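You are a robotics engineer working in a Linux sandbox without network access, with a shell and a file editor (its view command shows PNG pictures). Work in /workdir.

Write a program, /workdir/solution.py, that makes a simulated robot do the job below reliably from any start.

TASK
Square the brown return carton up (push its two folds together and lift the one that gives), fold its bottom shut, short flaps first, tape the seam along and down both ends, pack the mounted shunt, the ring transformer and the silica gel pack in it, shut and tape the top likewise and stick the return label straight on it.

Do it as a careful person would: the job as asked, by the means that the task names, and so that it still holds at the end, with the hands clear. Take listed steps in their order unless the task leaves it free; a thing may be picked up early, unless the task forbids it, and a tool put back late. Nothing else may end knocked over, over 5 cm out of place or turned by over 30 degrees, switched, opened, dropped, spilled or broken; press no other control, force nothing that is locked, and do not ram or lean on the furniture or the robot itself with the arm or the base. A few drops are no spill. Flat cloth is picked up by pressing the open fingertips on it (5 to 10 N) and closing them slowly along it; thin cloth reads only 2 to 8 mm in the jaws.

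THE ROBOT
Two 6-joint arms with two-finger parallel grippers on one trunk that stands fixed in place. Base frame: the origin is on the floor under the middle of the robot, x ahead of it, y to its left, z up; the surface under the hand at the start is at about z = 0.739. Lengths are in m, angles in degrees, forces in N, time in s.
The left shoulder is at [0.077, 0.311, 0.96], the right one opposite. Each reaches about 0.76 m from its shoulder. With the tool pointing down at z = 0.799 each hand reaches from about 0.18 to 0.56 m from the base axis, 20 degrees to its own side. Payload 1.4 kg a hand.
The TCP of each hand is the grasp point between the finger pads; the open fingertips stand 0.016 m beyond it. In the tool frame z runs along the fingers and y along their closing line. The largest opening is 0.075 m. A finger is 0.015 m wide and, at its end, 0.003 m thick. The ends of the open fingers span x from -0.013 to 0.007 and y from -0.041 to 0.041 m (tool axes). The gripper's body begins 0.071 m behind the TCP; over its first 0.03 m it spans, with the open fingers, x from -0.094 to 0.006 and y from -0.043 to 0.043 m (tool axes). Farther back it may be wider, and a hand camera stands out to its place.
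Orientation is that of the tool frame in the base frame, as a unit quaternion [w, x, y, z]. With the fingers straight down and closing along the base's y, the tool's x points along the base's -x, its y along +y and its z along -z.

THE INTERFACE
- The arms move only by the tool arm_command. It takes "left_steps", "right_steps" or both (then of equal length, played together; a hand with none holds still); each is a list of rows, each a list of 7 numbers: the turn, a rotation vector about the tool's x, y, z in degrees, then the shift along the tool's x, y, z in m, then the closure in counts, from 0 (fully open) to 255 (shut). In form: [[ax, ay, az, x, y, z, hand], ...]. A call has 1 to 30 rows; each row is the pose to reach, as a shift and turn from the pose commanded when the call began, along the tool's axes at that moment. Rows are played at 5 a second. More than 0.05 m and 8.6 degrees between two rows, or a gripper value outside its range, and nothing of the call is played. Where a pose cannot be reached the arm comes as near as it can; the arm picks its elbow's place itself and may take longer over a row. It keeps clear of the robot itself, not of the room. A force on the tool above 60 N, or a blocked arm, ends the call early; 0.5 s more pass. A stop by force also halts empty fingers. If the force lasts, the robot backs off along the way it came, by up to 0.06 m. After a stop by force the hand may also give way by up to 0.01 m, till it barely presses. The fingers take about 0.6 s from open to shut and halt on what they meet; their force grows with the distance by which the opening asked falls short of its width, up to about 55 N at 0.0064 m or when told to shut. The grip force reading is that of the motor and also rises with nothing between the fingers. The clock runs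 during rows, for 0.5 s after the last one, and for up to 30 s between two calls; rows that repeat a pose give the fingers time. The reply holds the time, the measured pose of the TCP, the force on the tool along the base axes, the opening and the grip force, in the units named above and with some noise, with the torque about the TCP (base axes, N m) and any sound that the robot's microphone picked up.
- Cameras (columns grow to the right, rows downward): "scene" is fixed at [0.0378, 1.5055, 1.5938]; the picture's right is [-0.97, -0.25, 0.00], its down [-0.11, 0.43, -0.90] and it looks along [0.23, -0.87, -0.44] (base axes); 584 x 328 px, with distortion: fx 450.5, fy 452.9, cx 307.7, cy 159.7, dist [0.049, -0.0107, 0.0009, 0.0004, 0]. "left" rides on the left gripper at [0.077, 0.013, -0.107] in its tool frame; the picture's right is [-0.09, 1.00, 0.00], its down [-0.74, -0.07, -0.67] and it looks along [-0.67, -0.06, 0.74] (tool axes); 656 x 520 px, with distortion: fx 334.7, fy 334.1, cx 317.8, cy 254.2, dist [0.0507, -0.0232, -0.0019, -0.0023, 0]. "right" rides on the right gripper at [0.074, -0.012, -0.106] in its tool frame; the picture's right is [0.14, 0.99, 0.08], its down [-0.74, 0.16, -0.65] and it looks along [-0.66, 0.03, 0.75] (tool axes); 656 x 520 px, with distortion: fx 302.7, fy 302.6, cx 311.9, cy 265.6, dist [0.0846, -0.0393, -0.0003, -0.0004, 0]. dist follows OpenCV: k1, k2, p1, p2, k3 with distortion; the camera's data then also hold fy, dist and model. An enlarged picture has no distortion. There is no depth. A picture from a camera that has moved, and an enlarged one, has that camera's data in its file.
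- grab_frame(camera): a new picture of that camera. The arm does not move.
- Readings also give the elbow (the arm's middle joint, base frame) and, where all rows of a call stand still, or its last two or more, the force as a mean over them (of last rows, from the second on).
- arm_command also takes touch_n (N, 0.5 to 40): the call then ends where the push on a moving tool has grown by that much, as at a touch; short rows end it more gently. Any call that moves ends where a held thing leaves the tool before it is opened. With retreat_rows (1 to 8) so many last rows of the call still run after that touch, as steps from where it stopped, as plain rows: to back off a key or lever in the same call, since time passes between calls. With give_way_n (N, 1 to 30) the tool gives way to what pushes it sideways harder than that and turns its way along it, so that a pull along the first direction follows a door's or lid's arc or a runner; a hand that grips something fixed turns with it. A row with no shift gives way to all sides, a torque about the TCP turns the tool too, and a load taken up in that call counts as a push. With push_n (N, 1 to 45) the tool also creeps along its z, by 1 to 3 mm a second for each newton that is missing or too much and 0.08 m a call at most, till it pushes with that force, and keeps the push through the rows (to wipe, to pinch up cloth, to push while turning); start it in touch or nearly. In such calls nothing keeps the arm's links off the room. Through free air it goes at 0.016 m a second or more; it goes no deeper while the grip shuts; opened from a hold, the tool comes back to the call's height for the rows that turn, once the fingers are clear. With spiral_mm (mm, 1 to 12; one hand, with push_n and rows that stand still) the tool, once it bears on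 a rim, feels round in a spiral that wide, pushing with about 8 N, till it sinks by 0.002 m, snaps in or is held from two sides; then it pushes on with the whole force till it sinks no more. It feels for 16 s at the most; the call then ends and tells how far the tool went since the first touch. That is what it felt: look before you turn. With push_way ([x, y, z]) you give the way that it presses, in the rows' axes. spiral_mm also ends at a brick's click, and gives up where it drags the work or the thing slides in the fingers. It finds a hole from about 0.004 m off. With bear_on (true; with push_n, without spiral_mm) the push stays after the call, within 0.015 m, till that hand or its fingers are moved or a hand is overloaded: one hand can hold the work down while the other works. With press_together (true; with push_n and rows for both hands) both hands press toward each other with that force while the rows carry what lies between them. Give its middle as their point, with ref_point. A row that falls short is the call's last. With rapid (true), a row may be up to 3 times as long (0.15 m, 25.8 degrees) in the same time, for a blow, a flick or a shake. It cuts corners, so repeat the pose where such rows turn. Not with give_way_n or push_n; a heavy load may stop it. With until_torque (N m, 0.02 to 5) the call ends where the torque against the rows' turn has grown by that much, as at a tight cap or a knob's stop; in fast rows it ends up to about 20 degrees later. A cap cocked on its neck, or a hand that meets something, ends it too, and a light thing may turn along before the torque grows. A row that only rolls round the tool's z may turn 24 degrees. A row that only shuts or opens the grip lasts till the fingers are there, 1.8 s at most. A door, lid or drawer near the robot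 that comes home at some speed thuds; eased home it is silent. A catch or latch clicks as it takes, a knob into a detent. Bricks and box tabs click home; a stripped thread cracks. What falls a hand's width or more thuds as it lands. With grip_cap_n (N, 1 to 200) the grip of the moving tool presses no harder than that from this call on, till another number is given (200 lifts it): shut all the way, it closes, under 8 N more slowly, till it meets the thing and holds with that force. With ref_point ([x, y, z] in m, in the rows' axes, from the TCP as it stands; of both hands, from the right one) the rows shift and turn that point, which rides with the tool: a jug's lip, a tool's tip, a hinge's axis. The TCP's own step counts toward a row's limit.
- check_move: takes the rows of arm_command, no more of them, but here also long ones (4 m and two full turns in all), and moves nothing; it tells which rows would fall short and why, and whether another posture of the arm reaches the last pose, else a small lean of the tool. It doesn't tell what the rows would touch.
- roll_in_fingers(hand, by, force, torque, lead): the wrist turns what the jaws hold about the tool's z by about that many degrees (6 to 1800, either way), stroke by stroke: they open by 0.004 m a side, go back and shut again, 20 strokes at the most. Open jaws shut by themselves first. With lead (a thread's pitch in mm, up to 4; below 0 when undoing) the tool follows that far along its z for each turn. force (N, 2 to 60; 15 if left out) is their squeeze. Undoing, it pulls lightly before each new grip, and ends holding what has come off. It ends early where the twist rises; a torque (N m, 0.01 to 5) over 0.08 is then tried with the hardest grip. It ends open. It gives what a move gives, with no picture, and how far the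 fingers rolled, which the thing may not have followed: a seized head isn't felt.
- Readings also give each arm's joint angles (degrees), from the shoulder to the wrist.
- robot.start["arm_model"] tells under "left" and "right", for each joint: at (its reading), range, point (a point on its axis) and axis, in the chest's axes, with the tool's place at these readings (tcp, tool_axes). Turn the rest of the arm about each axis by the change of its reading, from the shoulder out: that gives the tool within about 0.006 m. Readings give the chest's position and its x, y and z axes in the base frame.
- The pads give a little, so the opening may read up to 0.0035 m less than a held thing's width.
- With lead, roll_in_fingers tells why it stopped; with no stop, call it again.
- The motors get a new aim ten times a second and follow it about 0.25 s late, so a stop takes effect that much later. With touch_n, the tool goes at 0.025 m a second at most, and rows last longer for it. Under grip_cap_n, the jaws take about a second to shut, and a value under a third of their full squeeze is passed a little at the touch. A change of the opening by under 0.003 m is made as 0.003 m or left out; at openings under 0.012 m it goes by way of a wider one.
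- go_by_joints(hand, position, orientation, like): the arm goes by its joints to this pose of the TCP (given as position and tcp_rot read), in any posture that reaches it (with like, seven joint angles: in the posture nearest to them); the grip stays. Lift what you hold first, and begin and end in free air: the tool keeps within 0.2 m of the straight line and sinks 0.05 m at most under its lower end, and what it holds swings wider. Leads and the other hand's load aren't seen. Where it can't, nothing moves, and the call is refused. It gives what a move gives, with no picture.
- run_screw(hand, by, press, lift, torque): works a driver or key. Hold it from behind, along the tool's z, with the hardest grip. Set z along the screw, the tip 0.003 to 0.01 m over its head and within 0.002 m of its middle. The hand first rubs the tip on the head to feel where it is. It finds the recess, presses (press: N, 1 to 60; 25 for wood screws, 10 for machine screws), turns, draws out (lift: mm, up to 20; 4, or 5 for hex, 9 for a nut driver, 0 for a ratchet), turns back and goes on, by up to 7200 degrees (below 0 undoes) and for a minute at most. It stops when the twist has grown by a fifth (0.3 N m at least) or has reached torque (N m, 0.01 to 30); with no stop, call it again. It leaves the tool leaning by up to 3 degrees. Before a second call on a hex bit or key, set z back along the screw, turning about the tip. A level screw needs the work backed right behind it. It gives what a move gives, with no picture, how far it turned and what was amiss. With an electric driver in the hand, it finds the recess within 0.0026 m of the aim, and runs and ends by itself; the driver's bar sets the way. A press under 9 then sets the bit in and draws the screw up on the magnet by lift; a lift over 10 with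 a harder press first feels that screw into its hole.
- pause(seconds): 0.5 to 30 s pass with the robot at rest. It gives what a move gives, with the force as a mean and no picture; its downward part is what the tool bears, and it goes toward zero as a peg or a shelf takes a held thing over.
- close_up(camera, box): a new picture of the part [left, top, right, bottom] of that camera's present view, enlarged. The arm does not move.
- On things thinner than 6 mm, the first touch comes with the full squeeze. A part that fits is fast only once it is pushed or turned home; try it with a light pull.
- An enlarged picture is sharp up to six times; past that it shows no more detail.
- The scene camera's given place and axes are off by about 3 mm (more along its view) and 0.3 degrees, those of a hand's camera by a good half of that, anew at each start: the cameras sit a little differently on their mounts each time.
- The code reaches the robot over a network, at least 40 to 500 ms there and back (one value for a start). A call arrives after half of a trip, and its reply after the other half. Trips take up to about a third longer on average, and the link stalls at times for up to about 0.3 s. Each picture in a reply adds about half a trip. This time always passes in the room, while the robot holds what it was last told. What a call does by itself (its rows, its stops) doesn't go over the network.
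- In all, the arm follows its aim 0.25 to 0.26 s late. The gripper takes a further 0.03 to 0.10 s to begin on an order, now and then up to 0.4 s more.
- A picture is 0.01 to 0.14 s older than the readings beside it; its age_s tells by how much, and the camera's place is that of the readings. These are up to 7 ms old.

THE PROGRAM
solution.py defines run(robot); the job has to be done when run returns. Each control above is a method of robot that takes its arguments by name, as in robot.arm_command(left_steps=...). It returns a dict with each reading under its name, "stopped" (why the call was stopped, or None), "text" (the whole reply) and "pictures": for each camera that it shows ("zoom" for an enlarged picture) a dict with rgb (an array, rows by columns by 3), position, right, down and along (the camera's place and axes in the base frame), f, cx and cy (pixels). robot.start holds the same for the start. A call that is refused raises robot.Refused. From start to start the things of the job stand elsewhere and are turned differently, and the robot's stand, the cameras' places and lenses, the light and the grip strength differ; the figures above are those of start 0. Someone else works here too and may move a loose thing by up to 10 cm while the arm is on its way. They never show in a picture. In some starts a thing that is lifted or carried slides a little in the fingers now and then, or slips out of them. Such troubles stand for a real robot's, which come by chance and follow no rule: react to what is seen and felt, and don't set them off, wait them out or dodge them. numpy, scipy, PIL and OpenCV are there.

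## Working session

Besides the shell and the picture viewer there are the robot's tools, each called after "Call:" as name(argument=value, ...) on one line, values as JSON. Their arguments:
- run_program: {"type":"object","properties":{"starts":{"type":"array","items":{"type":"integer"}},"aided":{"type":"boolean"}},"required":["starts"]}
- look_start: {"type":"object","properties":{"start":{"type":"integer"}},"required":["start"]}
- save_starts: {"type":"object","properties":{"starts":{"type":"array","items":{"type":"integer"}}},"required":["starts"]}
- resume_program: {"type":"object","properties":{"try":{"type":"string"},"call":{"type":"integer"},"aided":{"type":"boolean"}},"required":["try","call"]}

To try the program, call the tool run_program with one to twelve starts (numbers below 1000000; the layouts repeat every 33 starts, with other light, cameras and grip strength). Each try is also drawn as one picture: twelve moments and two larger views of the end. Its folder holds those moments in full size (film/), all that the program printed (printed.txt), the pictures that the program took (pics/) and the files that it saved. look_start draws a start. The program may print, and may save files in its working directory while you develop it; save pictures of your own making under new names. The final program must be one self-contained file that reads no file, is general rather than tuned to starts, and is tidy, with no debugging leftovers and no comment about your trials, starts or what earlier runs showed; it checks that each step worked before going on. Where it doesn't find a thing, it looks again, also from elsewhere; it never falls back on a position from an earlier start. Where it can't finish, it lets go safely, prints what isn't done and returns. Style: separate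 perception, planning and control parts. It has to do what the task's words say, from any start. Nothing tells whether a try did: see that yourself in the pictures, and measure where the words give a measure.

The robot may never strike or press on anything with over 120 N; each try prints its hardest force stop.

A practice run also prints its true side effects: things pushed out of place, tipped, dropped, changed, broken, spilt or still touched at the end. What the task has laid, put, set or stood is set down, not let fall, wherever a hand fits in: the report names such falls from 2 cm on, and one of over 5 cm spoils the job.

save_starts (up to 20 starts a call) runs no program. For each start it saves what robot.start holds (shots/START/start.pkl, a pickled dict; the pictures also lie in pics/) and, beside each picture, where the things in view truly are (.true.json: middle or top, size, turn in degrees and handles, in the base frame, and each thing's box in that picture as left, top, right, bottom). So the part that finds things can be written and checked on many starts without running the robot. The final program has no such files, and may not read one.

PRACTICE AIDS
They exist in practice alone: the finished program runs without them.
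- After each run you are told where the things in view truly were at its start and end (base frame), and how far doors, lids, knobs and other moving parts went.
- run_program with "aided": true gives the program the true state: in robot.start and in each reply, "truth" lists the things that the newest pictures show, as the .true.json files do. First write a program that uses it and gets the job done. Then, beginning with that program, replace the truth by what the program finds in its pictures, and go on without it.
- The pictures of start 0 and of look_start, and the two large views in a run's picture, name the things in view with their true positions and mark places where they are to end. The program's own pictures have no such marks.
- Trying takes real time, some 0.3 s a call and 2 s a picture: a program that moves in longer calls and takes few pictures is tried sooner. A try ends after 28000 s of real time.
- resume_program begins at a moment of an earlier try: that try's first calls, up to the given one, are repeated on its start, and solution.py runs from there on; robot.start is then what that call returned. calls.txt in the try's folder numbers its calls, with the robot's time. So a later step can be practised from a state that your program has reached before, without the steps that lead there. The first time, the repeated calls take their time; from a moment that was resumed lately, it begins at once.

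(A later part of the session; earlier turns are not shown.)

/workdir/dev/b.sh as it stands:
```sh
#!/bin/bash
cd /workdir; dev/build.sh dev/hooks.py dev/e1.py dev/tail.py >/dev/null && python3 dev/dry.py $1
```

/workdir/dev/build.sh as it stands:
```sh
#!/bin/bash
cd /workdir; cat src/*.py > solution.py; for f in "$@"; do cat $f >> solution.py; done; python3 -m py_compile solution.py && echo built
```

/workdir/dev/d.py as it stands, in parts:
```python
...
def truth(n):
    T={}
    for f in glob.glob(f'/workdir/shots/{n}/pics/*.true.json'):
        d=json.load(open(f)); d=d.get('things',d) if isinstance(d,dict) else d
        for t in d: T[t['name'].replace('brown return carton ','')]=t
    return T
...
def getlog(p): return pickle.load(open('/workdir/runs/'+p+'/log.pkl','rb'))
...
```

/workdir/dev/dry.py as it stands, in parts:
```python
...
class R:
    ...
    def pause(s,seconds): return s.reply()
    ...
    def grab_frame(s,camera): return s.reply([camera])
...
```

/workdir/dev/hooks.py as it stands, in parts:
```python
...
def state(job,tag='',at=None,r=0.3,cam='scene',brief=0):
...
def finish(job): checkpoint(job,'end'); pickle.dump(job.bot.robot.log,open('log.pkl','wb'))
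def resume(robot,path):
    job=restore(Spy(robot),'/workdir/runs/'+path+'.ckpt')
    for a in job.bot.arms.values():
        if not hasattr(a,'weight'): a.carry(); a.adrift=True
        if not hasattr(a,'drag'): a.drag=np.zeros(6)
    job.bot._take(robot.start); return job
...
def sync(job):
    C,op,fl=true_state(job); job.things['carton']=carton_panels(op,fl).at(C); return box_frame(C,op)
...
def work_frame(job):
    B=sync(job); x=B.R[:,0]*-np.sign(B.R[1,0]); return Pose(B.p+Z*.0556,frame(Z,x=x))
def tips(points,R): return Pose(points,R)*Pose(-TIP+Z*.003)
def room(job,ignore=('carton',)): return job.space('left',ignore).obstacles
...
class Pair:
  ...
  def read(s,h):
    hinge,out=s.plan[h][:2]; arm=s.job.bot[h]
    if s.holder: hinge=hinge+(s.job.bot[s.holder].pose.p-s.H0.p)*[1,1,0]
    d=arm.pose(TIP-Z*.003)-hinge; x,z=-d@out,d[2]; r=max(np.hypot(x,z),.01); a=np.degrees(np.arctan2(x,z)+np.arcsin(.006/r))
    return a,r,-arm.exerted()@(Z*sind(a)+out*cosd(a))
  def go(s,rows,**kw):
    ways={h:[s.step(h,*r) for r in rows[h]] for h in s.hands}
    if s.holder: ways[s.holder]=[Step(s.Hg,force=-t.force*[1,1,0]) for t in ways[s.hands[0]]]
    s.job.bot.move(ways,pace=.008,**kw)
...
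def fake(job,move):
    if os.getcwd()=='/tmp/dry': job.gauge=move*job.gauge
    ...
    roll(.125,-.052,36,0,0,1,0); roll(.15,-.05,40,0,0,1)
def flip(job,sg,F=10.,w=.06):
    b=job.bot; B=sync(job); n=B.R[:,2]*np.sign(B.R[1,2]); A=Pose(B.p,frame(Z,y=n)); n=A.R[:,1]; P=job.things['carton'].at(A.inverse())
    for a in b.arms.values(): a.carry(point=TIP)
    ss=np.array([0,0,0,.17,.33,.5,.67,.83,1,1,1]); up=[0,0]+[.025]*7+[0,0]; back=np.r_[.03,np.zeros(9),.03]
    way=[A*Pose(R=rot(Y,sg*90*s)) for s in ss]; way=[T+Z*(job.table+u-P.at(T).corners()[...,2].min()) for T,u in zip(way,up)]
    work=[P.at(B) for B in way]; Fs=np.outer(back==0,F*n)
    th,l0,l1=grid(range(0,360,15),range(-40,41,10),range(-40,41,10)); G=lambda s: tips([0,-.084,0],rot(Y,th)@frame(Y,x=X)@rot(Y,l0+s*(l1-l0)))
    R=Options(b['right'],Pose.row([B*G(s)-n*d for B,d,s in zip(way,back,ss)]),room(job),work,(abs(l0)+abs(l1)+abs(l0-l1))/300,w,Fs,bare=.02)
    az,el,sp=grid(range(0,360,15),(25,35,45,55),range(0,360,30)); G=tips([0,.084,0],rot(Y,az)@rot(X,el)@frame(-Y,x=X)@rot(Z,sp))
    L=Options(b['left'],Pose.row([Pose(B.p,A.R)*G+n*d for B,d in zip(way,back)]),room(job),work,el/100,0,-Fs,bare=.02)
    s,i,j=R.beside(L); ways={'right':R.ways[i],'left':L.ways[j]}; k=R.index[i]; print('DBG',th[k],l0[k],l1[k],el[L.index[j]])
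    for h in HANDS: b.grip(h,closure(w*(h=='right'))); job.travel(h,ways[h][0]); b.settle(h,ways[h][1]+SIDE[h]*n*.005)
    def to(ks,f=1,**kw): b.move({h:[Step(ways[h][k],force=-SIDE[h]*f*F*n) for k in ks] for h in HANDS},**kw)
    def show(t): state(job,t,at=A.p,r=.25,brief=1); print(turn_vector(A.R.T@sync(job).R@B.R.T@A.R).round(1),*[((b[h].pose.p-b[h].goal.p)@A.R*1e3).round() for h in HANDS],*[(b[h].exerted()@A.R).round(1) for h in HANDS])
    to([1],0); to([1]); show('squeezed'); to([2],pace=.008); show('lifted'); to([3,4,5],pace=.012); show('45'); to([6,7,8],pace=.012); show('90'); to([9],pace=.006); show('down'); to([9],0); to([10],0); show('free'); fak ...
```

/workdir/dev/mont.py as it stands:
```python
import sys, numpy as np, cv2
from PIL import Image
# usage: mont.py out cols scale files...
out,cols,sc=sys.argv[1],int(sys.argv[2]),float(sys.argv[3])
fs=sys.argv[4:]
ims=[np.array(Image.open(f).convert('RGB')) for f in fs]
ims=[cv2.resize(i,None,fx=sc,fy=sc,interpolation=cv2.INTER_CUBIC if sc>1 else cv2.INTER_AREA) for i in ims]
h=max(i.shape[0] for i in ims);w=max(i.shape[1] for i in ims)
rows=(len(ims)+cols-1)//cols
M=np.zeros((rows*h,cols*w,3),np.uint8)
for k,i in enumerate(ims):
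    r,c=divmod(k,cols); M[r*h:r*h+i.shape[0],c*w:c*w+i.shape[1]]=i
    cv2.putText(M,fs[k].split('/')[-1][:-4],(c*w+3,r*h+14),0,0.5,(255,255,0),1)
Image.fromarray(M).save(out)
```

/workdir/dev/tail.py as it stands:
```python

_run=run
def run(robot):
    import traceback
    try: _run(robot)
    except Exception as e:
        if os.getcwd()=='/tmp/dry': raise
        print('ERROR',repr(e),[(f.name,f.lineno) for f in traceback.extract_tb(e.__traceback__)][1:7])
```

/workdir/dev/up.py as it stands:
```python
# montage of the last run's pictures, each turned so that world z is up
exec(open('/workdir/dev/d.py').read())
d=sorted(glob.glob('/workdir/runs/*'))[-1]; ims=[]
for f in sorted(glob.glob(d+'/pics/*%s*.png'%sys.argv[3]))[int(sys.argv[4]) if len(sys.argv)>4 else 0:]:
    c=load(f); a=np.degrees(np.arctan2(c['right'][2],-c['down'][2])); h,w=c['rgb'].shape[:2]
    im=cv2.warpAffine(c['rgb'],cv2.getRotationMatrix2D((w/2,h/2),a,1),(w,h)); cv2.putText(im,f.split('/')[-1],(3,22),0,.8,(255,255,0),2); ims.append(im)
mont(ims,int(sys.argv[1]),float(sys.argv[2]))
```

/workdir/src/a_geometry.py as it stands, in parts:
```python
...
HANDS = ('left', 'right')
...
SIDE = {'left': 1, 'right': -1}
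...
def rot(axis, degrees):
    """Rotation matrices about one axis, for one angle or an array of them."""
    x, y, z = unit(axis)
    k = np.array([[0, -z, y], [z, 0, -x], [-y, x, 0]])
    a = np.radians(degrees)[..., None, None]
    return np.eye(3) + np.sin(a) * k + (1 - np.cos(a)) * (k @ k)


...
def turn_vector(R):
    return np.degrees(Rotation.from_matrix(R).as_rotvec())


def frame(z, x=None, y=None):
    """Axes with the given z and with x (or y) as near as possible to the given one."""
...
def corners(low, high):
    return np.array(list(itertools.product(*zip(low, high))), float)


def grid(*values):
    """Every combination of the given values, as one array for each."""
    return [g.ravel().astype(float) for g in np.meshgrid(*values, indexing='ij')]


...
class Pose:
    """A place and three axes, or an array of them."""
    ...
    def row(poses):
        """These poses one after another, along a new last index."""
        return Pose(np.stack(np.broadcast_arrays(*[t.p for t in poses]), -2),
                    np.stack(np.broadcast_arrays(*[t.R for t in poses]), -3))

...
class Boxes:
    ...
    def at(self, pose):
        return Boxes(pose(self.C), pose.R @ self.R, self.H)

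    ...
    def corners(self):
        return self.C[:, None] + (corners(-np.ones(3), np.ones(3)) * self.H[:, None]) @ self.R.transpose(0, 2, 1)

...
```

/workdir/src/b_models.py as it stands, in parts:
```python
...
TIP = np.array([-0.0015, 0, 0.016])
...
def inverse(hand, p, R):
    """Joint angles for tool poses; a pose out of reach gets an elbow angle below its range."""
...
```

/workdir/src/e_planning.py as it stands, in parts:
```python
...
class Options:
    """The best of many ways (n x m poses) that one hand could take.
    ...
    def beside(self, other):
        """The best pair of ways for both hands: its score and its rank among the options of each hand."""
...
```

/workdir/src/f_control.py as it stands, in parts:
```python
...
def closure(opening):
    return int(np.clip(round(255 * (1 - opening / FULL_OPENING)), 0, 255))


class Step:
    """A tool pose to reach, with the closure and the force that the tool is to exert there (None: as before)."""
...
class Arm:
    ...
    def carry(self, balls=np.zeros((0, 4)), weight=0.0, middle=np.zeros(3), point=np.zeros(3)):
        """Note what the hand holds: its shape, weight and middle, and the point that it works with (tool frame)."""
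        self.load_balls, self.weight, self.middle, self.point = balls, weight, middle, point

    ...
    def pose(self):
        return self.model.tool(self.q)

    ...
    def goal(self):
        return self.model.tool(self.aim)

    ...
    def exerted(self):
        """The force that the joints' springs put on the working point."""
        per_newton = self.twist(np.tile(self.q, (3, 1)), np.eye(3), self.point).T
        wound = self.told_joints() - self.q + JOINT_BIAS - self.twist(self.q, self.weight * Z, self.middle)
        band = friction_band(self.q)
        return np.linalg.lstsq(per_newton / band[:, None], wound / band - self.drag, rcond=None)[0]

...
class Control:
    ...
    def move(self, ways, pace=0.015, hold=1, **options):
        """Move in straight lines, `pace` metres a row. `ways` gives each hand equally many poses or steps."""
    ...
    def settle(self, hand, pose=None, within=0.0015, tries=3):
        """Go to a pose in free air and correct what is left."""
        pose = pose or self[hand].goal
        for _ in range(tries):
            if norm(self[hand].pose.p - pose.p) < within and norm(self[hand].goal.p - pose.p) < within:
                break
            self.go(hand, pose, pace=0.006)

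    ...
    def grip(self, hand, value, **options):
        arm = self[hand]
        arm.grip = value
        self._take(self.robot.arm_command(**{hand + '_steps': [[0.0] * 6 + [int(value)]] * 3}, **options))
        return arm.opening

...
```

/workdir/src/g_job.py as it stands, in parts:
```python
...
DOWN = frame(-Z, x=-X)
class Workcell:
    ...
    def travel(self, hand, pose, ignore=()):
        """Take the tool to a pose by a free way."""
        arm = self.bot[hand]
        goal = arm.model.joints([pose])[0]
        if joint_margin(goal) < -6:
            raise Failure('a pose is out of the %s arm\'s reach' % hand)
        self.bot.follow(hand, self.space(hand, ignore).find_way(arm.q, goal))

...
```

```bash
cd /workdir && cat runs/048_start9/printed.txt | cut -c1-260; ls runs/048_start9 runs/048_start9/pics; python3 dev/up.py 3 0.8 zoom 0
```

```text
STATE  [0.413, -0.062, 0.877] -32.0 90 Fb=90.3 Lb=92.7 Lt=0.0 Bw=92.5 Lw=87.5
DBG pair [13. 43.  9.] [15. 71. 20.] 0.08
DBG 135.0 20.0 30.0 35.0
STATE squeezed [0.413, -0.062, 0.877] -32.0 90 Bb=90.4 Fb=90.3 Bt=0.2[-0.1 -0.1 -0. ] [ 0. -2. -1.] [-0.  1.  1.] [ 0.6 -8.7 -0.2] [ 0.1  7.4 -0.1]
STATE lifted [0.414, -0.063, 0.896] -29.0 93 Bb=90.4 Fb=90.3 Bt=0.2[-3.2 -0.1  2.3] [-0. -2. -3.] [ 1.  0. -3.] [ 1.2 -8.   0.2] [0.  7.3 0.5]
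STATE 45 [0.455, -0.112, 0.877] -9.0 90 Bb=90.4 Fb=90.3 Bt=0.3[ 0.1  0.  22.9] [ -5. -34.   1.] [-2. 21. 31.] [1.1 0.8 0.5] [ 0.3  1.4 -0. ]
STATE 90 [0.46, -0.112, 0.877] -15.0 90 Bb=90.4 Fb=90.3 Bt=0.5[-0.   0.1 16.4] [ -5. -31.   4.] [-14.  43.  78.] [-0.2 -2.1 -0.2] [ 2.   3.7 -4.2]
STATE down [0.465, -0.11, 0.877] -18.0 90 Bb=90.4 Fb=90.3 Bt=2.1[-0.  0. 14.] [ -5. -27.   3.] [-11.  48. 106.] [ 1.3 -3.2 -0.5] [ 3.5  7.4 -7.2]
STATE free [0.455, -0.143, 0.873] -18.0 87 Bb=90.4 Fb=90.3 Bt=-1.5 Ft=17.7[ 3.   0.4 14.1] [0. 3. 3.] [  2.  38. 101.] [ 0.1 -1.  -0.3] [  4.    4.6 -10.7]
DBG pair [ 7. 28.  7.] [16. 60. 22.] 0.08
DBG 120.0 30.0 30.0 25.0
STATE squeezed [0.457, -0.144, 0.877] -18.0 90 Bb=90.3 Fb=90.3 Bt=-1.1[-2.9  0.  -0.7] [-2. -2. -4.] [ 0.  2. -0.] [-0.5 -8.7  0.6] [0.2 7.7 1.3]
STATE lifted [0.457, -0.144, 0.877] -18.0 90 Bb=90.3 Fb=90.3 Bt=-1.1[-2.9 -0.  -0.5] [-1. -2. -4.] [ 0.  2. -3.] [-2.1 -7.5  1.1] [-0.6  6.2  1.7]
STATE 45 [0.455, -0.143, 0.889] -20.0 90 Bb=90.3 Fb=90.3 Bt=0.5[-3.4 -6.6 -2.3] [ 0. -2. -2.] [-10.   5.   2.] [-0.1 -8.5  0.6] [ 2.  10.1 -1.1]
STATE 90 [0.475, -0.144, 0.877] -19.0 90 Bb=90.3 Fb=90.3 Bt=0.7[-2.8  0.  -1.2] [12. 17. 39.] [-5. 23. 71.] [ -4.  -14.7  -6. ] [ 9.6 15.8 -8.2]
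STATE down [0.49, -0.147, 0.877] -15.0 90 Bb=90.3 Fb=90.3 Bt=2.3[-2.9 -0.1  2. ] [0. 3. 4.] [17. 19. 99.] [  3.3 -11.4  -0.1] [ 2.4 10.6 -8.8]
STATE free [0.484, -0.17, 0.873] -15.0 80 Bb=90.3 Fb=90.3 Bt=1.4 Ft=8.2[6.6 0.1 2.2] [1. 3. 3.] [20. 13. 93.] [-0.3 -0.8 -0.2] [-0.1 -1.  -9.1]
STATE  [0.511, -0.11, 0.747] -45.0 0 Bb=90.3 Fb=90.3 Lb=91.3 Rb=93.2 Bw=92.5 Rw=87.5
CHECKPOINT end call 369 t 791.4
runs/048_start9:
calls.txt
end.ckpt
film
film.png
log.pkl
pics
printed.txt
solution.py

runs/048_start9/pics:
373_zoom.json
373_zoom.png
385_zoom.json
385_zoom.png
387_zoom.json
387_zoom.png
389_zoom.json
389_zoom.png
392_zoom.json
392_zoom.png
394_zoom.json
394_zoom.png
397_zoom.json
397_zoom.png
411_zoom.json
411_zoom.png
413_zoom.json
413_zoom.png
416_zoom.json
416_zoom.png
418_zoom.json
418_zoom.png
420_zoom.json
420_zoom.png
423_zoom.json
423_zoom.png
427_zoom.json
427_zoom.png
```

```bash
cd /workdir && d=runs/048_start9/pics; python3 dev/mont.py dev/m.png 3 0.9 $d/385_zoom.png $d/387_zoom.png $d/389_zoom.png $d/411_zoom.png $d/413_zoom.png $d/416_zoom.png
```

```text
(no output)
```

View /workdir/dev/m.png

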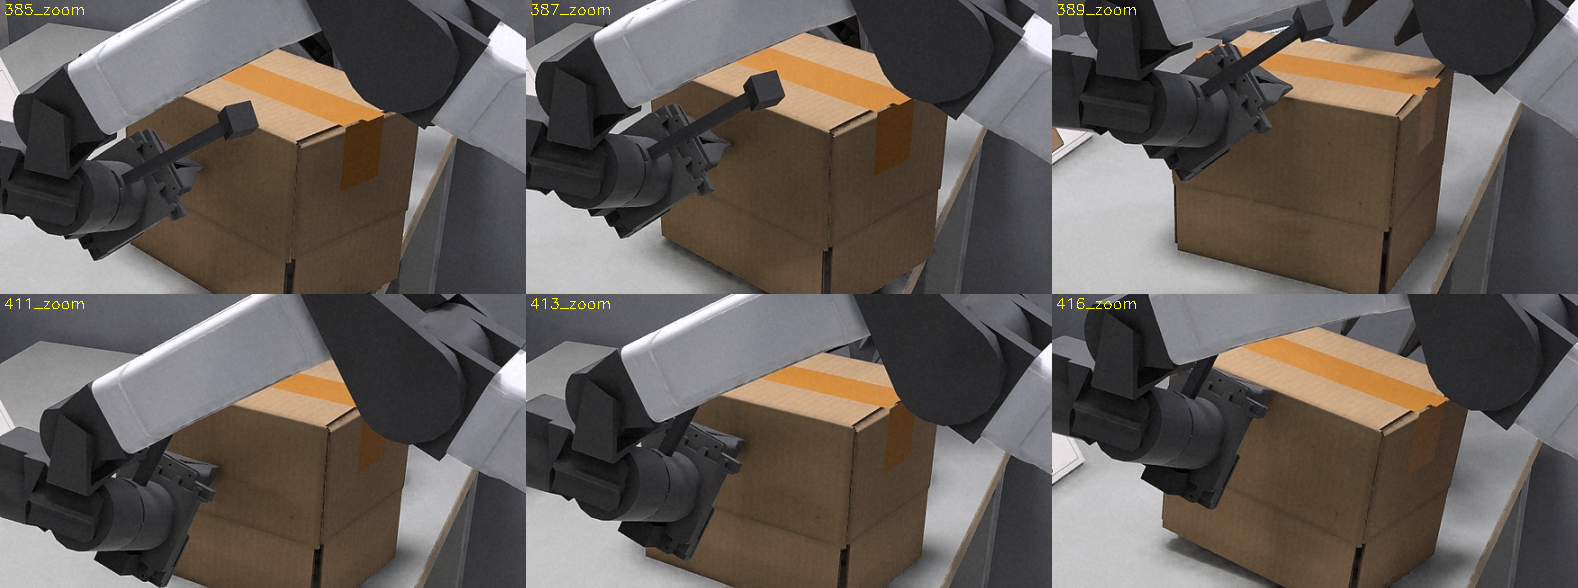

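```bash
cd /workdir && cat > dev/t.py <<'E'
exec(open('/workdir/dev/d.py').read())
L=getlog('048_start9')
for n,k,kw,o in L:
    if k=='arm_command' and 'left_steps' in kw and 'right_steps' in kw:
        print(n,len(kw['left_steps']),o['time'],*[ (np.round(np.array(kw[h+'_steps'][-1][3:6])*1e3).tolist(),np.round(np.array(o[h+'_position'])*1e3).tolist(),o[h+'_force']) for h in HANDS],o.get('heard',''))
E
python3 dev/t.py; grep -i -E "slid|slip|held" runs/048_start9/calls.txt | head
```

```text
326 2 712.9 ([3.0, 7.0, 6.0], [500.0, 78.0, 870.0], [8.5, 1.5, -2.6]) ([-7.0, 1.0, 6.0], [401.0, -84.0, 884.0], [-3.6, -2.1, 3.3]) 
327 6 714.9 ([23.0, 3.0, 24.0], [499.0, 74.0, 874.0], [10.2, 8.3, -2.0]) ([-20.0, 5.0, 7.0], [402.0, -83.0, 884.0], [-7.3, -7.9, 1.8]) 
329 5 717.0 ([19.0, -24.0, -15.0], [499.0, 75.0, 897.0], [3.8, 7.1, -3.1]) ([-25.0, 20.0, -6.0], [403.0, -84.0, 905.0], [-4.7, -7.3, -5.1]) 
331 16 721.4 ([25.0, -25.0, -14.0], [478.0, 50.0, 942.0], [-1.4, -0.4, -2.0]) ([-37.0, 46.0, 0.0], [412.0, -61.0, 984.0], [4.7, 0.3, -0.1]) 
333 16 725.8 ([-46.0, 56.0, 31.0], [479.0, 53.0, 889.0], [0.3, 0.9, 1.7]) ([47.0, 23.0, 29.0], [410.0, -32.0, 976.0], [-2.0, -2.5, 9.4]) 
335 6 728.2 ([-17.0, 18.0, 10.0], [482.0, 56.0, 863.0], [0.9, 2.7, 1.9]) ([17.0, 17.0, 5.0], [414.0, -29.0, 978.0], [-5.1, -4.6, 11.3]) 
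337 6 730.7 ([-18.0, -15.0, -34.0], [499.0, 75.0, 861.0], [0.7, 0.2, -0.9]) ([47.0, 19.0, -21.0], [416.0, -34.0, 975.0], [-4.0, 2.4, 13.9]) 
338 3 732.1 ([-22.0, 12.0, -21.0], [517.0, 105.0, 864.0], [-9.2, -1.2, 2.0]) ([6.0, -7.0, -28.0], [404.0, -70.0, 973.0], [-1.0, 3.8, 10.5]) 
351 2 757.4 ([2.0, -0.0, 4.0], [507.0, 12.0, 870.0], [9.2, 1.4, -2.4]) ([-3.0, -2.0, 6.0], [454.0, -164.0, 884.0], [-2.1, -1.1, -0.6]) 
352 6 759.4 ([19.0, 11.0, 27.0], [505.0, 9.0, 870.0], [1.8, 8.5, -1.4]) ([-19.0, 10.0, 17.0], [456.0, -162.0, 885.0], [0.1, -7.8, -1.5]) 
354 5 761.5 ([31.0, -11.0, -17.0], [506.0, 10.0, 896.0], [2.9, 8.0, -3.2]) ([-28.0, 13.0, -12.0], [456.0, -162.0, 907.0], [-2.7, -7.4, -3.1]) 
356 15 765.7 ([36.0, -9.0, -16.0], [508.0, 9.0, 942.0], [11.3, 7.2, -1.3]) ([-33.0, 34.0, -5.0], [441.0, -154.0, 958.0], [2.1, -9.3, 0.3]) 
358 15 769.8 ([-71.0, 24.0, 33.0], [526.0, 22.0, 924.0], [1.8, 10.2, 3.7]) ([56.0, 41.0, 26.0], [444.0, -137.0, 967.0], [-5.1, -9.8, 9.8]) 
360 6 772.2 ([-21.0, 6.0, 11.0], [509.0, 14.0, 865.0], [-1.2, 10.0, 1.1]) ([13.0, 13.0, 7.0], [463.0, -147.0, 970.0], [-7.5, -10.3, 18.1]) 
362 6 774.5 ([-15.0, -11.0, -32.0], [510.0, 16.0, 861.0], [2.9, 2.2, -0.1]) ([32.0, 18.0, -24.0], [465.0, -150.0, 966.0], [-3.7, -2.4, 18.5]) 
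363 4 776.1 ([-19.0, 2.0, -29.0], [518.0, 42.0, 864.0], [-9.7, 0.0, 2.1]) ([11.0, -3.0, -29.0], [456.0, -183.0, 963.0], [-3.1, -1.0, 16.4]) 
```

```bash
cd /workdir && python3 - <<'E'
s=open('dev/hooks.py').read()
i=s.index('def flip(')
s=s[:i]+'''def flip(job,sg,F=7.,w=.06,test=0):
    b=job.bot; B=sync(job); n=B.R[:,2]*np.sign(B.R[1,2]); A=Pose(B.p,frame(Z,y=n)); n=A.R[:,1]; P=job.things['carton'].at(A.inverse())
    for a in b.arms.values(): a.carry(point=TIP)
    ss=np.array([0,0,0,.17,.33,.5,.67,.83,1,1,1]); up=[0,0]+[.018]*7+[0,0]; back=np.r_[.03,np.zeros(9),.03]
    way=[A*Pose(R=rot(Y,sg*90*s)) for s in ss]; way=[T+Z*(job.table+u-P.at(T).corners()[...,2].min()) for T,u in zip(way,up)]
    work=[P.at(B) for B in way]; Fs=np.outer(back==0,F*n); O={}
    th,l0,l1=grid(range(0,360,15),range(-40,41,10),range(-40,41,10))
    for h in HANDS:
        G=lambda s: tips([0,.083*SIDE[h],0],rot(Y,th)@frame(-SIDE[h]*Y,x=X)@rot(Y,l0+s*(l1-l0)))
        O[h]=Options(b[h],Pose.row([B*G(s)+SIDE[h]*n*d for B,d,s in zip(way,back,ss)]),room(job),work,(abs(l0)+abs(l1)+abs(l0-l1))/300,w,-SIDE[h]*Fs,bare=.02)
    s,i,j=O['right'].beside(O['left']); ways={'right':O['right'].ways[i],'left':O['left'].ways[j]}; print('DBG',[(th[k],l0[k],l1[k]) for k in (O['right'].index[i],O['left'].index[j])])
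    for h in HANDS: b.grip(h,closure(w)); job.travel(h,ways[h][0]); b.settle(h,ways[h][1]+SIDE[h]*n*.005)
    def to(ks,f=1,**kw): b.move({h:[Step(ways[h][k],force=-SIDE[h]*f*F*n) for k in ks] for h in HANDS},**kw)
    def show(t): state(job,t,at=A.p,r=.25,brief=1); print(turn_vector(A.R.T@sync(job).R@B.R.T@A.R).round(1),*[((b[h].pose.p-b[h].goal.p)@A.R*1e3).round() for h in HANDS],*[(b[h].exerted()@A.R).round(1) for h in HANDS])
    to([1],0); to([1]); show('squeezed')
    for i in range(test): to([2],pace=.008); show('lifted'); b.pause(3); show('wait'); to([1]); to([1],0); to([1])
    to([2],pace=.008); to([3],pace=.008); show('15'); to([4,5],pace=.012); show('45'); to([6,7,8],pace=.012); show('90'); to([9],pace=.006); to([9],0); to([10],0); show('free'); fake(job,way[-1]*A.inverse())
'''
open('dev/hooks.py','w').write(s)
E
cat > dev/e1.py <<'E'
def run(robot):
    job=resume(robot,'047_start9/end'); b=job.bot; state(job)
    flip(job,-1,test=2)
    finish(job)
E
dev/b.sh
```

```text
DBG pair [14. 43.  8.] [-24.   3.  17.] 0.092
DBG [(np.float64(135.0), np.float64(20.0), np.float64(30.0)), (np.float64(255.0), np.float64(-40.0), np.float64(-40.0))]
  File "solution.py", line 1341, in run
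    try: _run(robot)
  File "solution.py", line 1335, in run
    flip(job,-1,test=2)
  File "solution.py", line 1327, in flip
    for h in HANDS: b.grip(h,closure(w)); job.travel(h,ways[h][0]); b.settle(h,ways[h][1]+SIDE[h]*n*.005)
  File "solution.py", line 1012, in travel
    raise Failure('a pose is out of the %s arm\'s reach' % hand)
sol.Failure: a pose is out of the left arm's reach
```

```bash
cd /workdir && sed -i 's/flip(job,-1,test=2)/flip(job,1,test=2)/' dev/e1.py && dev/b.sh | head -3; sed -i 's/flip(job,1,test=2)/flip(job,-.3,test=3)/' dev/e1.py && dev/b.sh | head -3
```

```text
DBG pair [11. 27. 15.] [-24.  17.  17.] 0.101
DBG [(np.float64(60.0), np.float64(20.0), np.float64(20.0)), (np.float64(165.0), np.float64(-40.0), np.float64(-40.0))]
  File "solution.py", line 1341, in run
DBG pair [17. 36. 15.] [11. 74. 17.] 0.097
DBG [(np.float64(90.0), np.float64(20.0), np.float64(20.0)), (np.float64(240.0), np.float64(-40.0), np.float64(-40.0))]
DRY OK t=57
```

Call:
resume_program(try="047_start9", call=315, aided=true)

```text
start 9: the program ran to its end; ended at 761 s after 45 calls; force stops 0; side effects: none; picture: runs/049_start9/film.png
truly, at the start (base frame, m): brown return carton middle [0.489, 0.125, 0.747], turned -80.0 degrees; mounted shunt middle [0.491, 0.417, 0.76], turned -88.0 degrees; brown return carton inside top [0.441, 0.117, 0.824], turned -80.0 degrees; ring transformer middle [0.707, 0.185, 0.764], turned -98.0 degrees; silica gel pack middle [0.705, 0.329, 0.761], turned 49.0 degrees; return label middle [0.583, -0.429, 0.821], turned -127.0 degrees; brown return carton back bottom flap middle [0.423, -0.038, 0.757], turned to 0.0 degrees (shut 90.0, open 0.0); brown return carton left bottom flap middle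 [0.395, 0.145, 0.754], turned to 0.0 degrees (shut 90.0, open 0.0); brown return carton front bottom flap middle [0.397, 0.109, 0.747], turned to 0.0 degrees (shut 90.0, open 0.0); brown return carton back wall middle [0.515, -0.022, 0.757], turned to 178.0 degrees (shut 90.0, open 0.0); brown return carton left wall middle [0.483, 0.16, 0.754], turned to 2.0 degrees (shut 90.0, open 0.0); brown return carton left top flap middle [0.572, 0.175, 0.754], turned to 0.0 degrees (shut 90.0, open 0.0); brown return carton back top flap middle [0.608, -0.006, 0.757], turned to 0.0 degrees (shut 90.0, open 0.0); brown return carton front top flap middle [0.582, 0.142, 0.747], turned to 0.0 degrees (shut 90.0, open 0.0); red tape gun middle [0.594, -0.266, 0.775], turned -14.0 degrees
truly, at the end (base frame, m): brown return carton middle [0.416, -0.062, 0.877], turned -33.0 degrees; mounted shunt middle [0.491, 0.417, 0.76], turned -88.0 degrees; brown return carton inside top [0.457, 0.003, 0.927], turned -33.0 degrees; ring transformer middle [0.707, 0.185, 0.764], turned -98.0 degrees; silica gel pack middle [0.705, 0.329, 0.761], turned 49.0 degrees; return label middle [0.583, -0.429, 0.821], turned -127.0 degrees; brown return carton back wall middle [0.505, 0.063, 0.877], turned to 92.5 degrees (shut 90.0, open 0.0); brown return carton back bottom flap middle [0.484, 0.031, 0.933], turned to 90.3 degrees (shut 90.0, open 0.0); brown return carton front bottom flap middle [0.436, -0.03, 0.933], turned to 90.2 degrees (shut 90.0, open 0.0); brown return carton left bottom flap middle [0.397, 0.04, 0.927], turned to 92.6 degrees (shut 90.0, open 0.0); brown return carton front top flap middle [0.416, -0.061, 0.783], turned to 1.1 degrees (shut 90.0, open 0.0); brown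 return carton back top flap middle [0.504, 0.062, 0.783], turned to 1.9 degrees (shut 90.0, open 0.0); brown return carton left wall middle [0.366, 0.062, 0.877], turned to 87.5 degrees (shut 90.0, open 0.0); brown return carton right wall middle [0.554, -0.06, 0.877], turned to 87.5 degrees (shut 90.0, open 0.0); brown return carton left top flap middle [0.366, 0.062, 0.787], turned to 0.0 degrees (shut 90.0, open 0.0); red tape gun middle [0.437, -0.321, 0.775], turned 95.0 degrees
truly, parts that move: brown return carton back bottom flap turns from 90 (shut) to 0 (open) degrees: 0 at the start, 0 to 90.4 on the way, 90.3 at the end; brown return carton left bottom flap turns from 90 (shut) to 0 (open) degrees: 0 at the start, 0 to 92.7 on the way, 92.6 at the end; brown return carton front bottom flap turns from 90 (shut) to 0 (open) degrees: 0 at the start, 0 to 90.3 on the way, 90.2 at the end; brown return carton back wall turns from 90 (shut) to 0 (open) degrees: 178 at the start, 92.5 to 178 on the way, 92.5 at the end; brown return carton left wall turns from 90 (shut) to 0 (open) degrees: 2 at the start, 2 to 87.5 on the way, 87.5 at the end; brown return carton left top flap turns from 90 (shut) to 0 (open) degrees: 0 at the start, 0 to 0 on the way, 0 at the end; brown return carton back top flap turns from 90 (shut) to 0 (open) degrees: 0 at the start, 0 to 6.2 on the way, 1.9 at the end; brown return carton front top flap turns from 90 (shut) to 0 (open) degrees: 0 at the start, 0 to 1.2 on the way, 1.1 at the end
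STATE  [0.413, -0.062, 0.877] -32.0 90 Fb=90.3 Ft=1.2 Lt=0.0 Bw=92.5 Lw=87.5
DBG pair [17. 36. 15.] [11. 74. 17.] 0.097
DBG [(np.float64(90.0), np.float64(20.0), np.float64(20.0)), (np.float64(240.0), np.float64(-40.0), np.float64(-40.0))]
STATE squeezed [0.413, -0.062, 0.877] -32.0 90 Bb=90.4 Fb=90.3 Bt=0.1 Ft=1.2[-0.1  0.2 -0.3] [-1. -1. -4.] [-1. -0.  1.] [-0.4 -6.2  0.4] [-1.   3.1  1.9]
STATE lifted [0.413, -0.062, 0.877] -32.0 90 Bb=90.4 Fb=90.3 Bt=0.1 Ft=1.2[-0.2  0.1 -0.3] [ 0. -0. -4.] [-0.  0.  1.] [ 1.  -6.1 -0.1] [-0.9  3.5  2.1]
STATE wait [0.413, -0.062, 0.877] -32.0 90 Bb=90.4 Fb=90.3 Bt=0.1 Ft=1.2[-0.2  0.1 -0.3] [ 0. -0. -4.] [-0. -0.  0.] [ 1.2 -6.1 -0.1] [-0.9  3.7  2.1]
STATE lifted [0.413, -0.061, 0.877] -32.0 90 Bb=90.4 Fb=90.3 Bt=0.1 Ft=1.1[-0.1  0.1 -0.4] [ 0. -0. -5.] [-0.  0.  0.] [-0.4 -6.1  0.4] [-0.7  3.1  2. ]
STATE wait [0.413, -0.061, 0.877] -32.0 90 Bb=90.4 Fb=90.3 Bt=0.1 Ft=1.1[-0.1  0.1 -0.4] [ 0.  0. -5.] [-0.  0.  1.] [ 0.  -6.2  0.2] [-0.6  3.2  2.1]
STATE lifted [0.413, -0.061, 0.877] -32.0 90 Bb=90.4 Fb=90.3 Bt=0.1 Ft=1.1[-0.1  0.1 -0.4] [-0. -0. -4.] [-0.  0.  1.] [-0.3 -6.2  0.3] [-0.6  4.   1.4]
STATE wait [0.413, -0.061, 0.877] -32.0 90 Bb=90.4 Fb=90.2 Bt=0.1 Ft=1.1[-0.1  0.1 -0.4] [-0. -0. -4.] [-0.  0.  1.] [-0.4 -6.2  0.3] [-0.6  3.9  1.4]
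STATE 15 [0.413, -0.061, 0.878] -32.0 90 Bb=90.3 Fb=90.2 Bt=0.1 Ft=1.1[-0.4  0.1 -0.5] [-1.  1. -6.] [0. 1. 2.] [ 0.7 -7.1  0.6] [-0.1  6.2 -0. ]
STATE 45 [0.413, -0.061, 0.878] -32.0 90 Bb=90.3 Fb=90.2 Bt=0.1 Ft=1.1[-0.3  0.2 -0.5] [-0.  1. -4.] [-0.  0.  1.] [ 0.4 -7.5  0.5] [ 0.4  8.1 -0.6]
STATE 90 [0.407, -0.058, 0.911] -38.0 104 Bb=90.3 Fb=90.2 Bt=0.1 Ft=1.1[-14.    0.9  -5.9] [  2.  -1. -14.] [-7.  9. 17.] [-1.2 -6.5  2.7] [ 2.6  9.  -2.5]
STATE free [0.416, -0.062, 0.877] -33.0 90 Bb=90.3 Fb=90.2 Bt=1.9 Ft=1.1[-0.   0.2 -1.4] [-0.  2.  1.] [ 0. -0.  1.] [ 0.6 -0.5  0.5] [ 0.7  1.9 -1. ]
CHECKPOINT end call 360 t 760.9
```

```bash
cd /workdir && cat > dev/e1.py <<'E'
def run(robot):
    job=resume(robot,'047_start9/end'); b=job.bot; state(job); W=work_frame(job); h='left'; a=b[h]; a.carry(point=TIP); spy=b.robot
    def where():
        spy.grab_frame(camera='scene'); return np.array(spy.truth['brown return carton']['centre']),a.pose.p
    for name,R,w in [('vert',np.eye(3),0),('y+30',rot(Y,30.),0),('y-30',rot(Y,-30.),0),('x+30',rot(X,30.),0),('y+8',rot(Y,8.),0),('open',np.eye(3),.02),('openy30',rot(Y,30.),.02)]:
        T=tips(W([0,.05,.003]),rot(Z,np.arange(0,360,15.))@DOWN@R); o=Options(a,Pose.row([T+Z*.03,T]),room(job),forces=np.outer([0,1],-6*Z)); T=o.ways[0][1]; print('DBG',o.margins[0].round())
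        b.grip(h,closure(w)); job.travel(h,T+Z*.03); b.go(h,T); b.go(h,Step(T,force=-6*Z)); p0=where(); out=[]
        for d in(.025,0):
            b.go(h,T+W.R[:,0]*d,pace=.004); p=where(); out+=[round((p[k]-p0[k])@W.R[:,0]*1e3) for k in(0,1)]+[(a.exerted()@W.R).round(1)]
        print(name,*out); b.go(h,Step(T,force=0*Z),T+Z*.03)
E
dev/b.sh
```

```text
DBG [-19.  86.  inf]
  File "solution.py", line 1347, in run
    try: _run(robot)
  File "solution.py", line 1339, in run
    b.grip(h,closure(w)); job.travel(h,T+Z*.03); b.go(h,T); b.go(h,Step(T,force=-6*Z)); p0=where(); out=[]
  File "solution.py", line 1012, in travel
    raise Failure('a pose is out of the %s arm\'s reach' % hand)
sol.Failure: a pose is out of the left arm's reach
```

Call:
resume_program(try="047_start9", call=315, aided=true)

```text
start 9: the program ran to its end; ended at 691 s after 2 calls; force stops 0; side effects: none; picture: runs/050_start9/film.png
truly, at the start (base frame, m): brown return carton middle [0.489, 0.125, 0.747], turned -80.0 degrees; mounted shunt middle [0.491, 0.417, 0.76], turned -88.0 degrees; brown return carton inside top [0.441, 0.117, 0.824], turned -80.0 degrees; ring transformer middle [0.707, 0.185, 0.764], turned -98.0 degrees; silica gel pack middle [0.705, 0.329, 0.761], turned 49.0 degrees; return label middle [0.583, -0.429, 0.821], turned -127.0 degrees; brown return carton back bottom flap middle [0.423, -0.038, 0.757], turned to 0.0 degrees (shut 90.0, open 0.0); brown return carton left bottom flap middle [0.395, 0.145, 0.754], turned to 0.0 degrees (shut 90.0, open 0.0); brown return carton front bottom flap middle [0.397, 0.109, 0.747], turned to 0.0 degrees (shut 90.0, open 0.0); brown return carton back wall middle [0.515, -0.022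, 0.757], turned to 178.0 degrees (shut 90.0, open 0.0); brown return carton left wall middle [0.483, 0.16, 0.754], turned to 2.0 degrees (shut 90.0, open 0.0); brown return carton left top flap middle [0.572, 0.175, 0.754], turned to 0.0 degrees (shut 90.0, open 0.0); brown return carton back top flap middle [0.608, -0.006, 0.757], turned to 0.0 degrees (shut 90.0, open 0.0); brown return carton front top flap middle [0.582, 0.142, 0.747], turned to 0.0 degrees (shut 90.0, open 0.0); red tape gun middle [0.594, -0.266, 0.775], turned -14.0 degrees
truly, at the end (base frame, m): brown return carton middle [0.413, -0.062, 0.877], turned -32.0 degrees; mounted shunt middle [0.491, 0.417, 0.76], turned -88.0 degrees; brown return carton inside top [0.454, 0.004, 0.927], turned -32.0 degrees; ring transformer middle [0.707, 0.185, 0.764], turned -98.0 degrees; silica gel pack middle [0.705, 0.329, 0.761], turned 49.0 degrees; return label middle [0.583, -0.429, 0.821], turned -127.0 degrees; red tape gun middle [0.437, -0.321, 0.775], turned 95.0 degrees; brown return carton left wall middle [0.361, 0.061, 0.877], turned to 87.5 degrees (shut 90.0, open 0.0); label feeder middle [0.603, -0.445, 0.783], turned -127.0 degrees; brown return carton front bottom flap middle [0.433, -0.029, 0.933], turned to 90.3 degrees (shut 90.0, open 0.0); brown return carton left top flap middle [0.361, 0.061, 0.787], turned to 0.0 degrees (shut 90.0, open 0.0); brown return carton front top flap middle [0.414, -0.061, 0.783], turned to 1.2 degrees (shut 90.0, open 0.0); brown return carton back wall middle [0.499, 0.066, 0.877], turned to 92.5 degrees (shut 90.0, open 0.0)
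truly, parts that move: brown return carton back bottom flap turns from 90 (shut) to 0 (open) degrees: 0 at the start, 0 to 0 on the way, 0 at the end; brown return carton left bottom flap turns from 90 (shut) to 0 (open) degrees: 0 at the start, 0 to 0 on the way, 0 at the end; brown return carton front bottom flap turns from 90 (shut) to 0 (open) degrees: 0 at the start, 0 to 90.3 on the way, 90.3 at the end; brown return carton back wall turns from 90 (shut) to 0 (open) degrees: 178 at the start, 92.5 to 178 on the way, 92.5 at the end; brown return carton left wall turns from 90 (shut) to 0 (open) degrees: 2 at the start, 2 to 87.5 on the way, 87.5 at the end; brown return carton left top flap turns from 90 (shut) to 0 (open) degrees: 0 at the start, 0 to 0 on the way, 0 at the end; brown return carton back top flap turns from 90 (shut) to 0 (open) degrees: 0 at the start, 0 to 0 on the way, 0 at the end; brown return carton front top flap turns from 90 (shut) to 0 (open) degrees: 0 at the start, 0 to 1.2 on the way, 1.2 at the end
STATE  [0.413, -0.062, 0.877] -32.0 90 Fb=90.3 Ft=1.2 Lt=0.0 Bw=92.5 Lw=87.5
DBG [-19.  86.  inf]
ERROR Failure("a pose is out of the left arm's reach") [('run', 1339), ('travel', 1012)]
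```

```bash
cd /workdir && sed -i 's/W(\[0,.05,.003\])/W([-.09,.055,.003])/; s/for d in(.025,0)/for d in(-.025,0)/; s/T+Z\*.03/T+Z*.015/g' dev/e1.py && dev/b.sh
```

```text
DBG [  8. 135.  inf]
DBG [ 18. 135.  inf]
DBG [ 42. 133.  inf]
DBG [ 24. 135.  inf]
DBG [ 12. 137.  inf]
DBG [  8. 135.  inf]
DBG [ 18. 135.  inf]
DRY OK t=101
```

Call:
resume_program(try="047_start9", call=315, aided=true)

```text
start 9: the program ran to its end; ended at 799 s after 71 calls; force stops 0; side effects: none; picture: runs/051_start9/film.png
truly, at the start (base frame, m): brown return carton middle [0.489, 0.125, 0.747], turned -80.0 degrees; mounted shunt middle [0.491, 0.417, 0.76], turned -88.0 degrees; brown return carton inside top [0.441, 0.117, 0.824], turned -80.0 degrees; ring transformer middle [0.707, 0.185, 0.764], turned -98.0 degrees; silica gel pack middle [0.705, 0.329, 0.761], turned 49.0 degrees; return label middle [0.583, -0.429, 0.821], turned -127.0 degrees; brown return carton back bottom flap middle [0.423, -0.038, 0.757], turned to 0.0 degrees (shut 90.0, open 0.0); brown return carton left bottom flap middle [0.395, 0.145, 0.754], turned to 0.0 degrees (shut 90.0, open 0.0); brown return carton front bottom flap middle [0.397, 0.109, 0.747], turned to 0.0 degrees (shut 90.0, open 0.0); brown return carton back wall middle [0.515, -0.022, 0.757], turned to 178.0 degrees (shut 90.0, open 0.0); brown return carton left wall middle [0.483, 0.16, 0.754], turned to 2.0 degrees (shut 90.0, open 0.0); brown return carton left top flap middle [0.572, 0.175, 0.754], turned to 0.0 degrees (shut 90.0, open 0.0); brown return carton back top flap middle [0.608, -0.006, 0.757], turned to 0.0 degrees (shut 90.0, open 0.0); brown return carton front top flap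 middle [0.582, 0.142, 0.747], turned to 0.0 degrees (shut 90.0, open 0.0); red tape gun middle [0.594, -0.266, 0.775], turned -14.0 degrees
truly, at the end (base frame, m): brown return carton middle [0.415, -0.06, 0.877], turned -32.0 degrees; mounted shunt middle [0.491, 0.417, 0.76], turned -88.0 degrees; brown return carton inside top [0.455, 0.006, 0.927], turned -32.0 degrees; ring transformer middle [0.707, 0.185, 0.764], turned -98.0 degrees; silica gel pack middle [0.705, 0.329, 0.761], turned 49.0 degrees; return label middle [0.583, -0.429, 0.821], turned -127.0 degrees; brown return carton left bottom flap middle [0.394, 0.041, 0.927], turned to 92.7 degrees (shut 90.0, open 0.0); brown return carton back bottom flap middle [0.48, 0.035, 0.933], turned to 90.4 degrees (shut 90.0, open 0.0); brown return carton left wall middle [0.362, 0.063, 0.877], turned to 87.5 degrees (shut 90.0, open 0.0); brown return carton back wall middle [0.5, 0.068, 0.877], turned to 92.5 degrees (shut 90.0, open 0.0); brown return carton front bottom flap middle [0.435, -0.027, 0.933], turned to 90.2 degrees (shut 90.0, open 0.0); brown return carton left top flap middle [0.362, 0.063, 0.787], turned to 0.0 degrees (shut 90.0, open 0.0); brown return carton back top flap middle [0.5, 0.067, 0.783], turned to 1.7 degrees (shut 90.0, open 0.0); brown return carton right wall middle [0.553, -0.054, 0.877], turned to 87.5 degrees (shut 90.0, open 0.0); brown return carton front top flap middle [0.415, -0.059, 0.783], turned to 1.4 degrees (shut 90.0, open 0.0); brown return carton right top flap middle [0.553, -0.055, 0.787], turned to -0.0 degrees (shut 90.0, open 0.0)
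truly, parts that move: brown return carton back bottom flap turns from 90 (shut) to 0 (open) degrees: 0 at the start, 0 to 90.4 on the way, 90.4 at the end; brown return carton left bottom flap turns from 90 (shut) to 0 (open) degrees: 0 at the start, 0 to 92.7 on the way, 92.7 at the end; brown return carton front bottom flap turns from 90 (shut) to 0 (open) degrees: 0 at the start, 0 to 90.3 on the way, 90.2 at the end; brown return carton back wall turns from 90 (shut) to 0 (open) degrees: 178 at the start, 92.5 to 178 on the way, 92.5 at the end; brown return carton left wall turns from 90 (shut) to 0 (open) degrees: 2 at the start, 2 to 87.5 on the way, 87.5 at the end; brown return carton left top flap turns from 90 (shut) to 0 (open) degrees: 0 at the start, 0 to 0 on the way, 0 at the end; brown return carton back top flap turns from 90 (shut) to 0 (open) degrees: 0 at the start, -0.2 to 1.8 on the way, 1.7 at the end; brown return carton front top flap turns from 90 (shut) to 0 (open) degrees: 0 at the start, 0 to 2 on the way, 1.4 at the end
STATE  [0.413, -0.062, 0.877] -32.0 90 Fb=90.3 Ft=1.2 Lt=0.0 Bw=92.5 Lw=87.5
DBG [  8. 135.  inf]
vert -11 -16 [-0.7 -0.6 -5.9] -1 0 [ 0.6 -0.3 -6.4]
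DBG [ 18. 135.  inf]
y+30 -13 -19 [-0.2  0.1 -5.4] 0 0 [ 1.1 -0.5 -6.6]
DBG [ 42. 133.  inf]
y-30 -12 -17 [-0.6  0.6 -6.8] 0 0 [  2.3   0.5 -10.8]
DBG [ 24. 135.  inf]
x+30 -13 -18 [-0.7  0.5 -6.6] -1 0 [ 0.6 -0.  -7.5]
DBG [ 12. 137.  inf]
y+8 -12 -17 [-0.3 -0.6 -6.2] 0 0 [ 0.7 -0.5 -6.5]
DBG [  8. 135.  inf]
open -9 -14 [-1.1 -0.7 -5.8] 0 0 [ 0.3 -0.3 -6.3]
DBG [ 18. 135.  inf]
openy30 -9 -15 [-1.   0.6 -4.8] 1 0 [ 1.4 -0.6 -6.9]
```

```bash
cd /workdir && d=runs/049_start9/pics; f=($(ls $d/*.png)); python3 dev/mont.py dev/m.png 2 1.1 ${f[1]} ${f[2]} ${f[9]} ${f[10]}; sed -i 's/048_start9/049_start9/' dev/t.py; python3 dev/t.py | cut -c1-200 | sed -n '1,5p;15,19p'
```

```text
325 2 711.2 ([4.0, -0.0, 5.0], [500.0, 77.0, 873.0], [10.2, 1.5, -1.0]) ([-3.0, -1.0, 5.0], [402.0, -79.0, 885.0], [-4.6, -2.4, 2.2]) 
326 5 713.0 ([19.0, 3.0, 17.0], [499.0, 76.0, 874.0], [-0.4, 5.5, -1.2]) ([-26.0, 1.0, 5.0], [402.0, -78.0, 886.0], [-5.4, -6.9, -0.1]) 
328 4 715.0 ([19.0, -15.0, -16.0], [500.0, 75.0, 891.0], [3.0, 4.6, -2.1]) ([-24.0, -1.0, -6.0], [402.0, -78.0, 904.0], [-4.7, -5.7, -5.0]) 
332 3 720.9 ([-27.0, 25.0, 24.0], [499.0, 76.0, 877.0], [2.3, 5.5, 2.1]) ([32.0, 5.0, 4.0], [402.0, -78.0, 886.0], [-2.5, -6.8, 3.3]) 
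333 5 722.7 ([-17.0, -5.0, -22.0], [501.0, 78.0, 876.0], [-7.6, 0.9, 0.8]) ([26.0, 2.0, -11.0], [402.0, -79.0, 885.0], [0.5, -0.4, 1.3]) 
349 4 748.0 ([18.0, -15.0, -16.0], [500.0, 75.0, 892.0], [2.9, 5.6, -2.8]) ([-26.0, -1.0, -5.0], [402.0, -78.0, 903.0], [-4.4, -4.7, -4.9]) 
350 3 749.4 ([1.0, 2.0, -4.0], [499.0, 77.0, 898.0], [11.7, 5.4, -0.7]) ([1.0, 5.0, -5.0], [403.0, -78.0, 914.0], [0.7, -5.3, -3.2]) 
352 5 751.5 ([9.0, -6.0, -5.0], [500.0, 76.0, 912.0], [11.0, 5.9, -0.7]) ([-14.0, 0.0, -3.0], [402.0, -77.0, 926.0], [1.1, -3.9, -1.2]) 
354 7 754.0 ([7.0, -7.0, -6.0], [502.0, 74.0, 915.0], [9.5, 5.4, -2.9]) ([-22.0, -5.0, -2.0], [400.0, -65.0, 956.0], [0.9, -3.2, 0.3]) 
356 4 755.9 ([-16.0, 32.0, 12.0], [506.0, 76.0, 907.0], [1.9, 5.9, 1.4]) ([27.0, 13.0, 4.0], [404.0, -64.0, 947.0], [-5.7, -5.2, 6.4]) 
```

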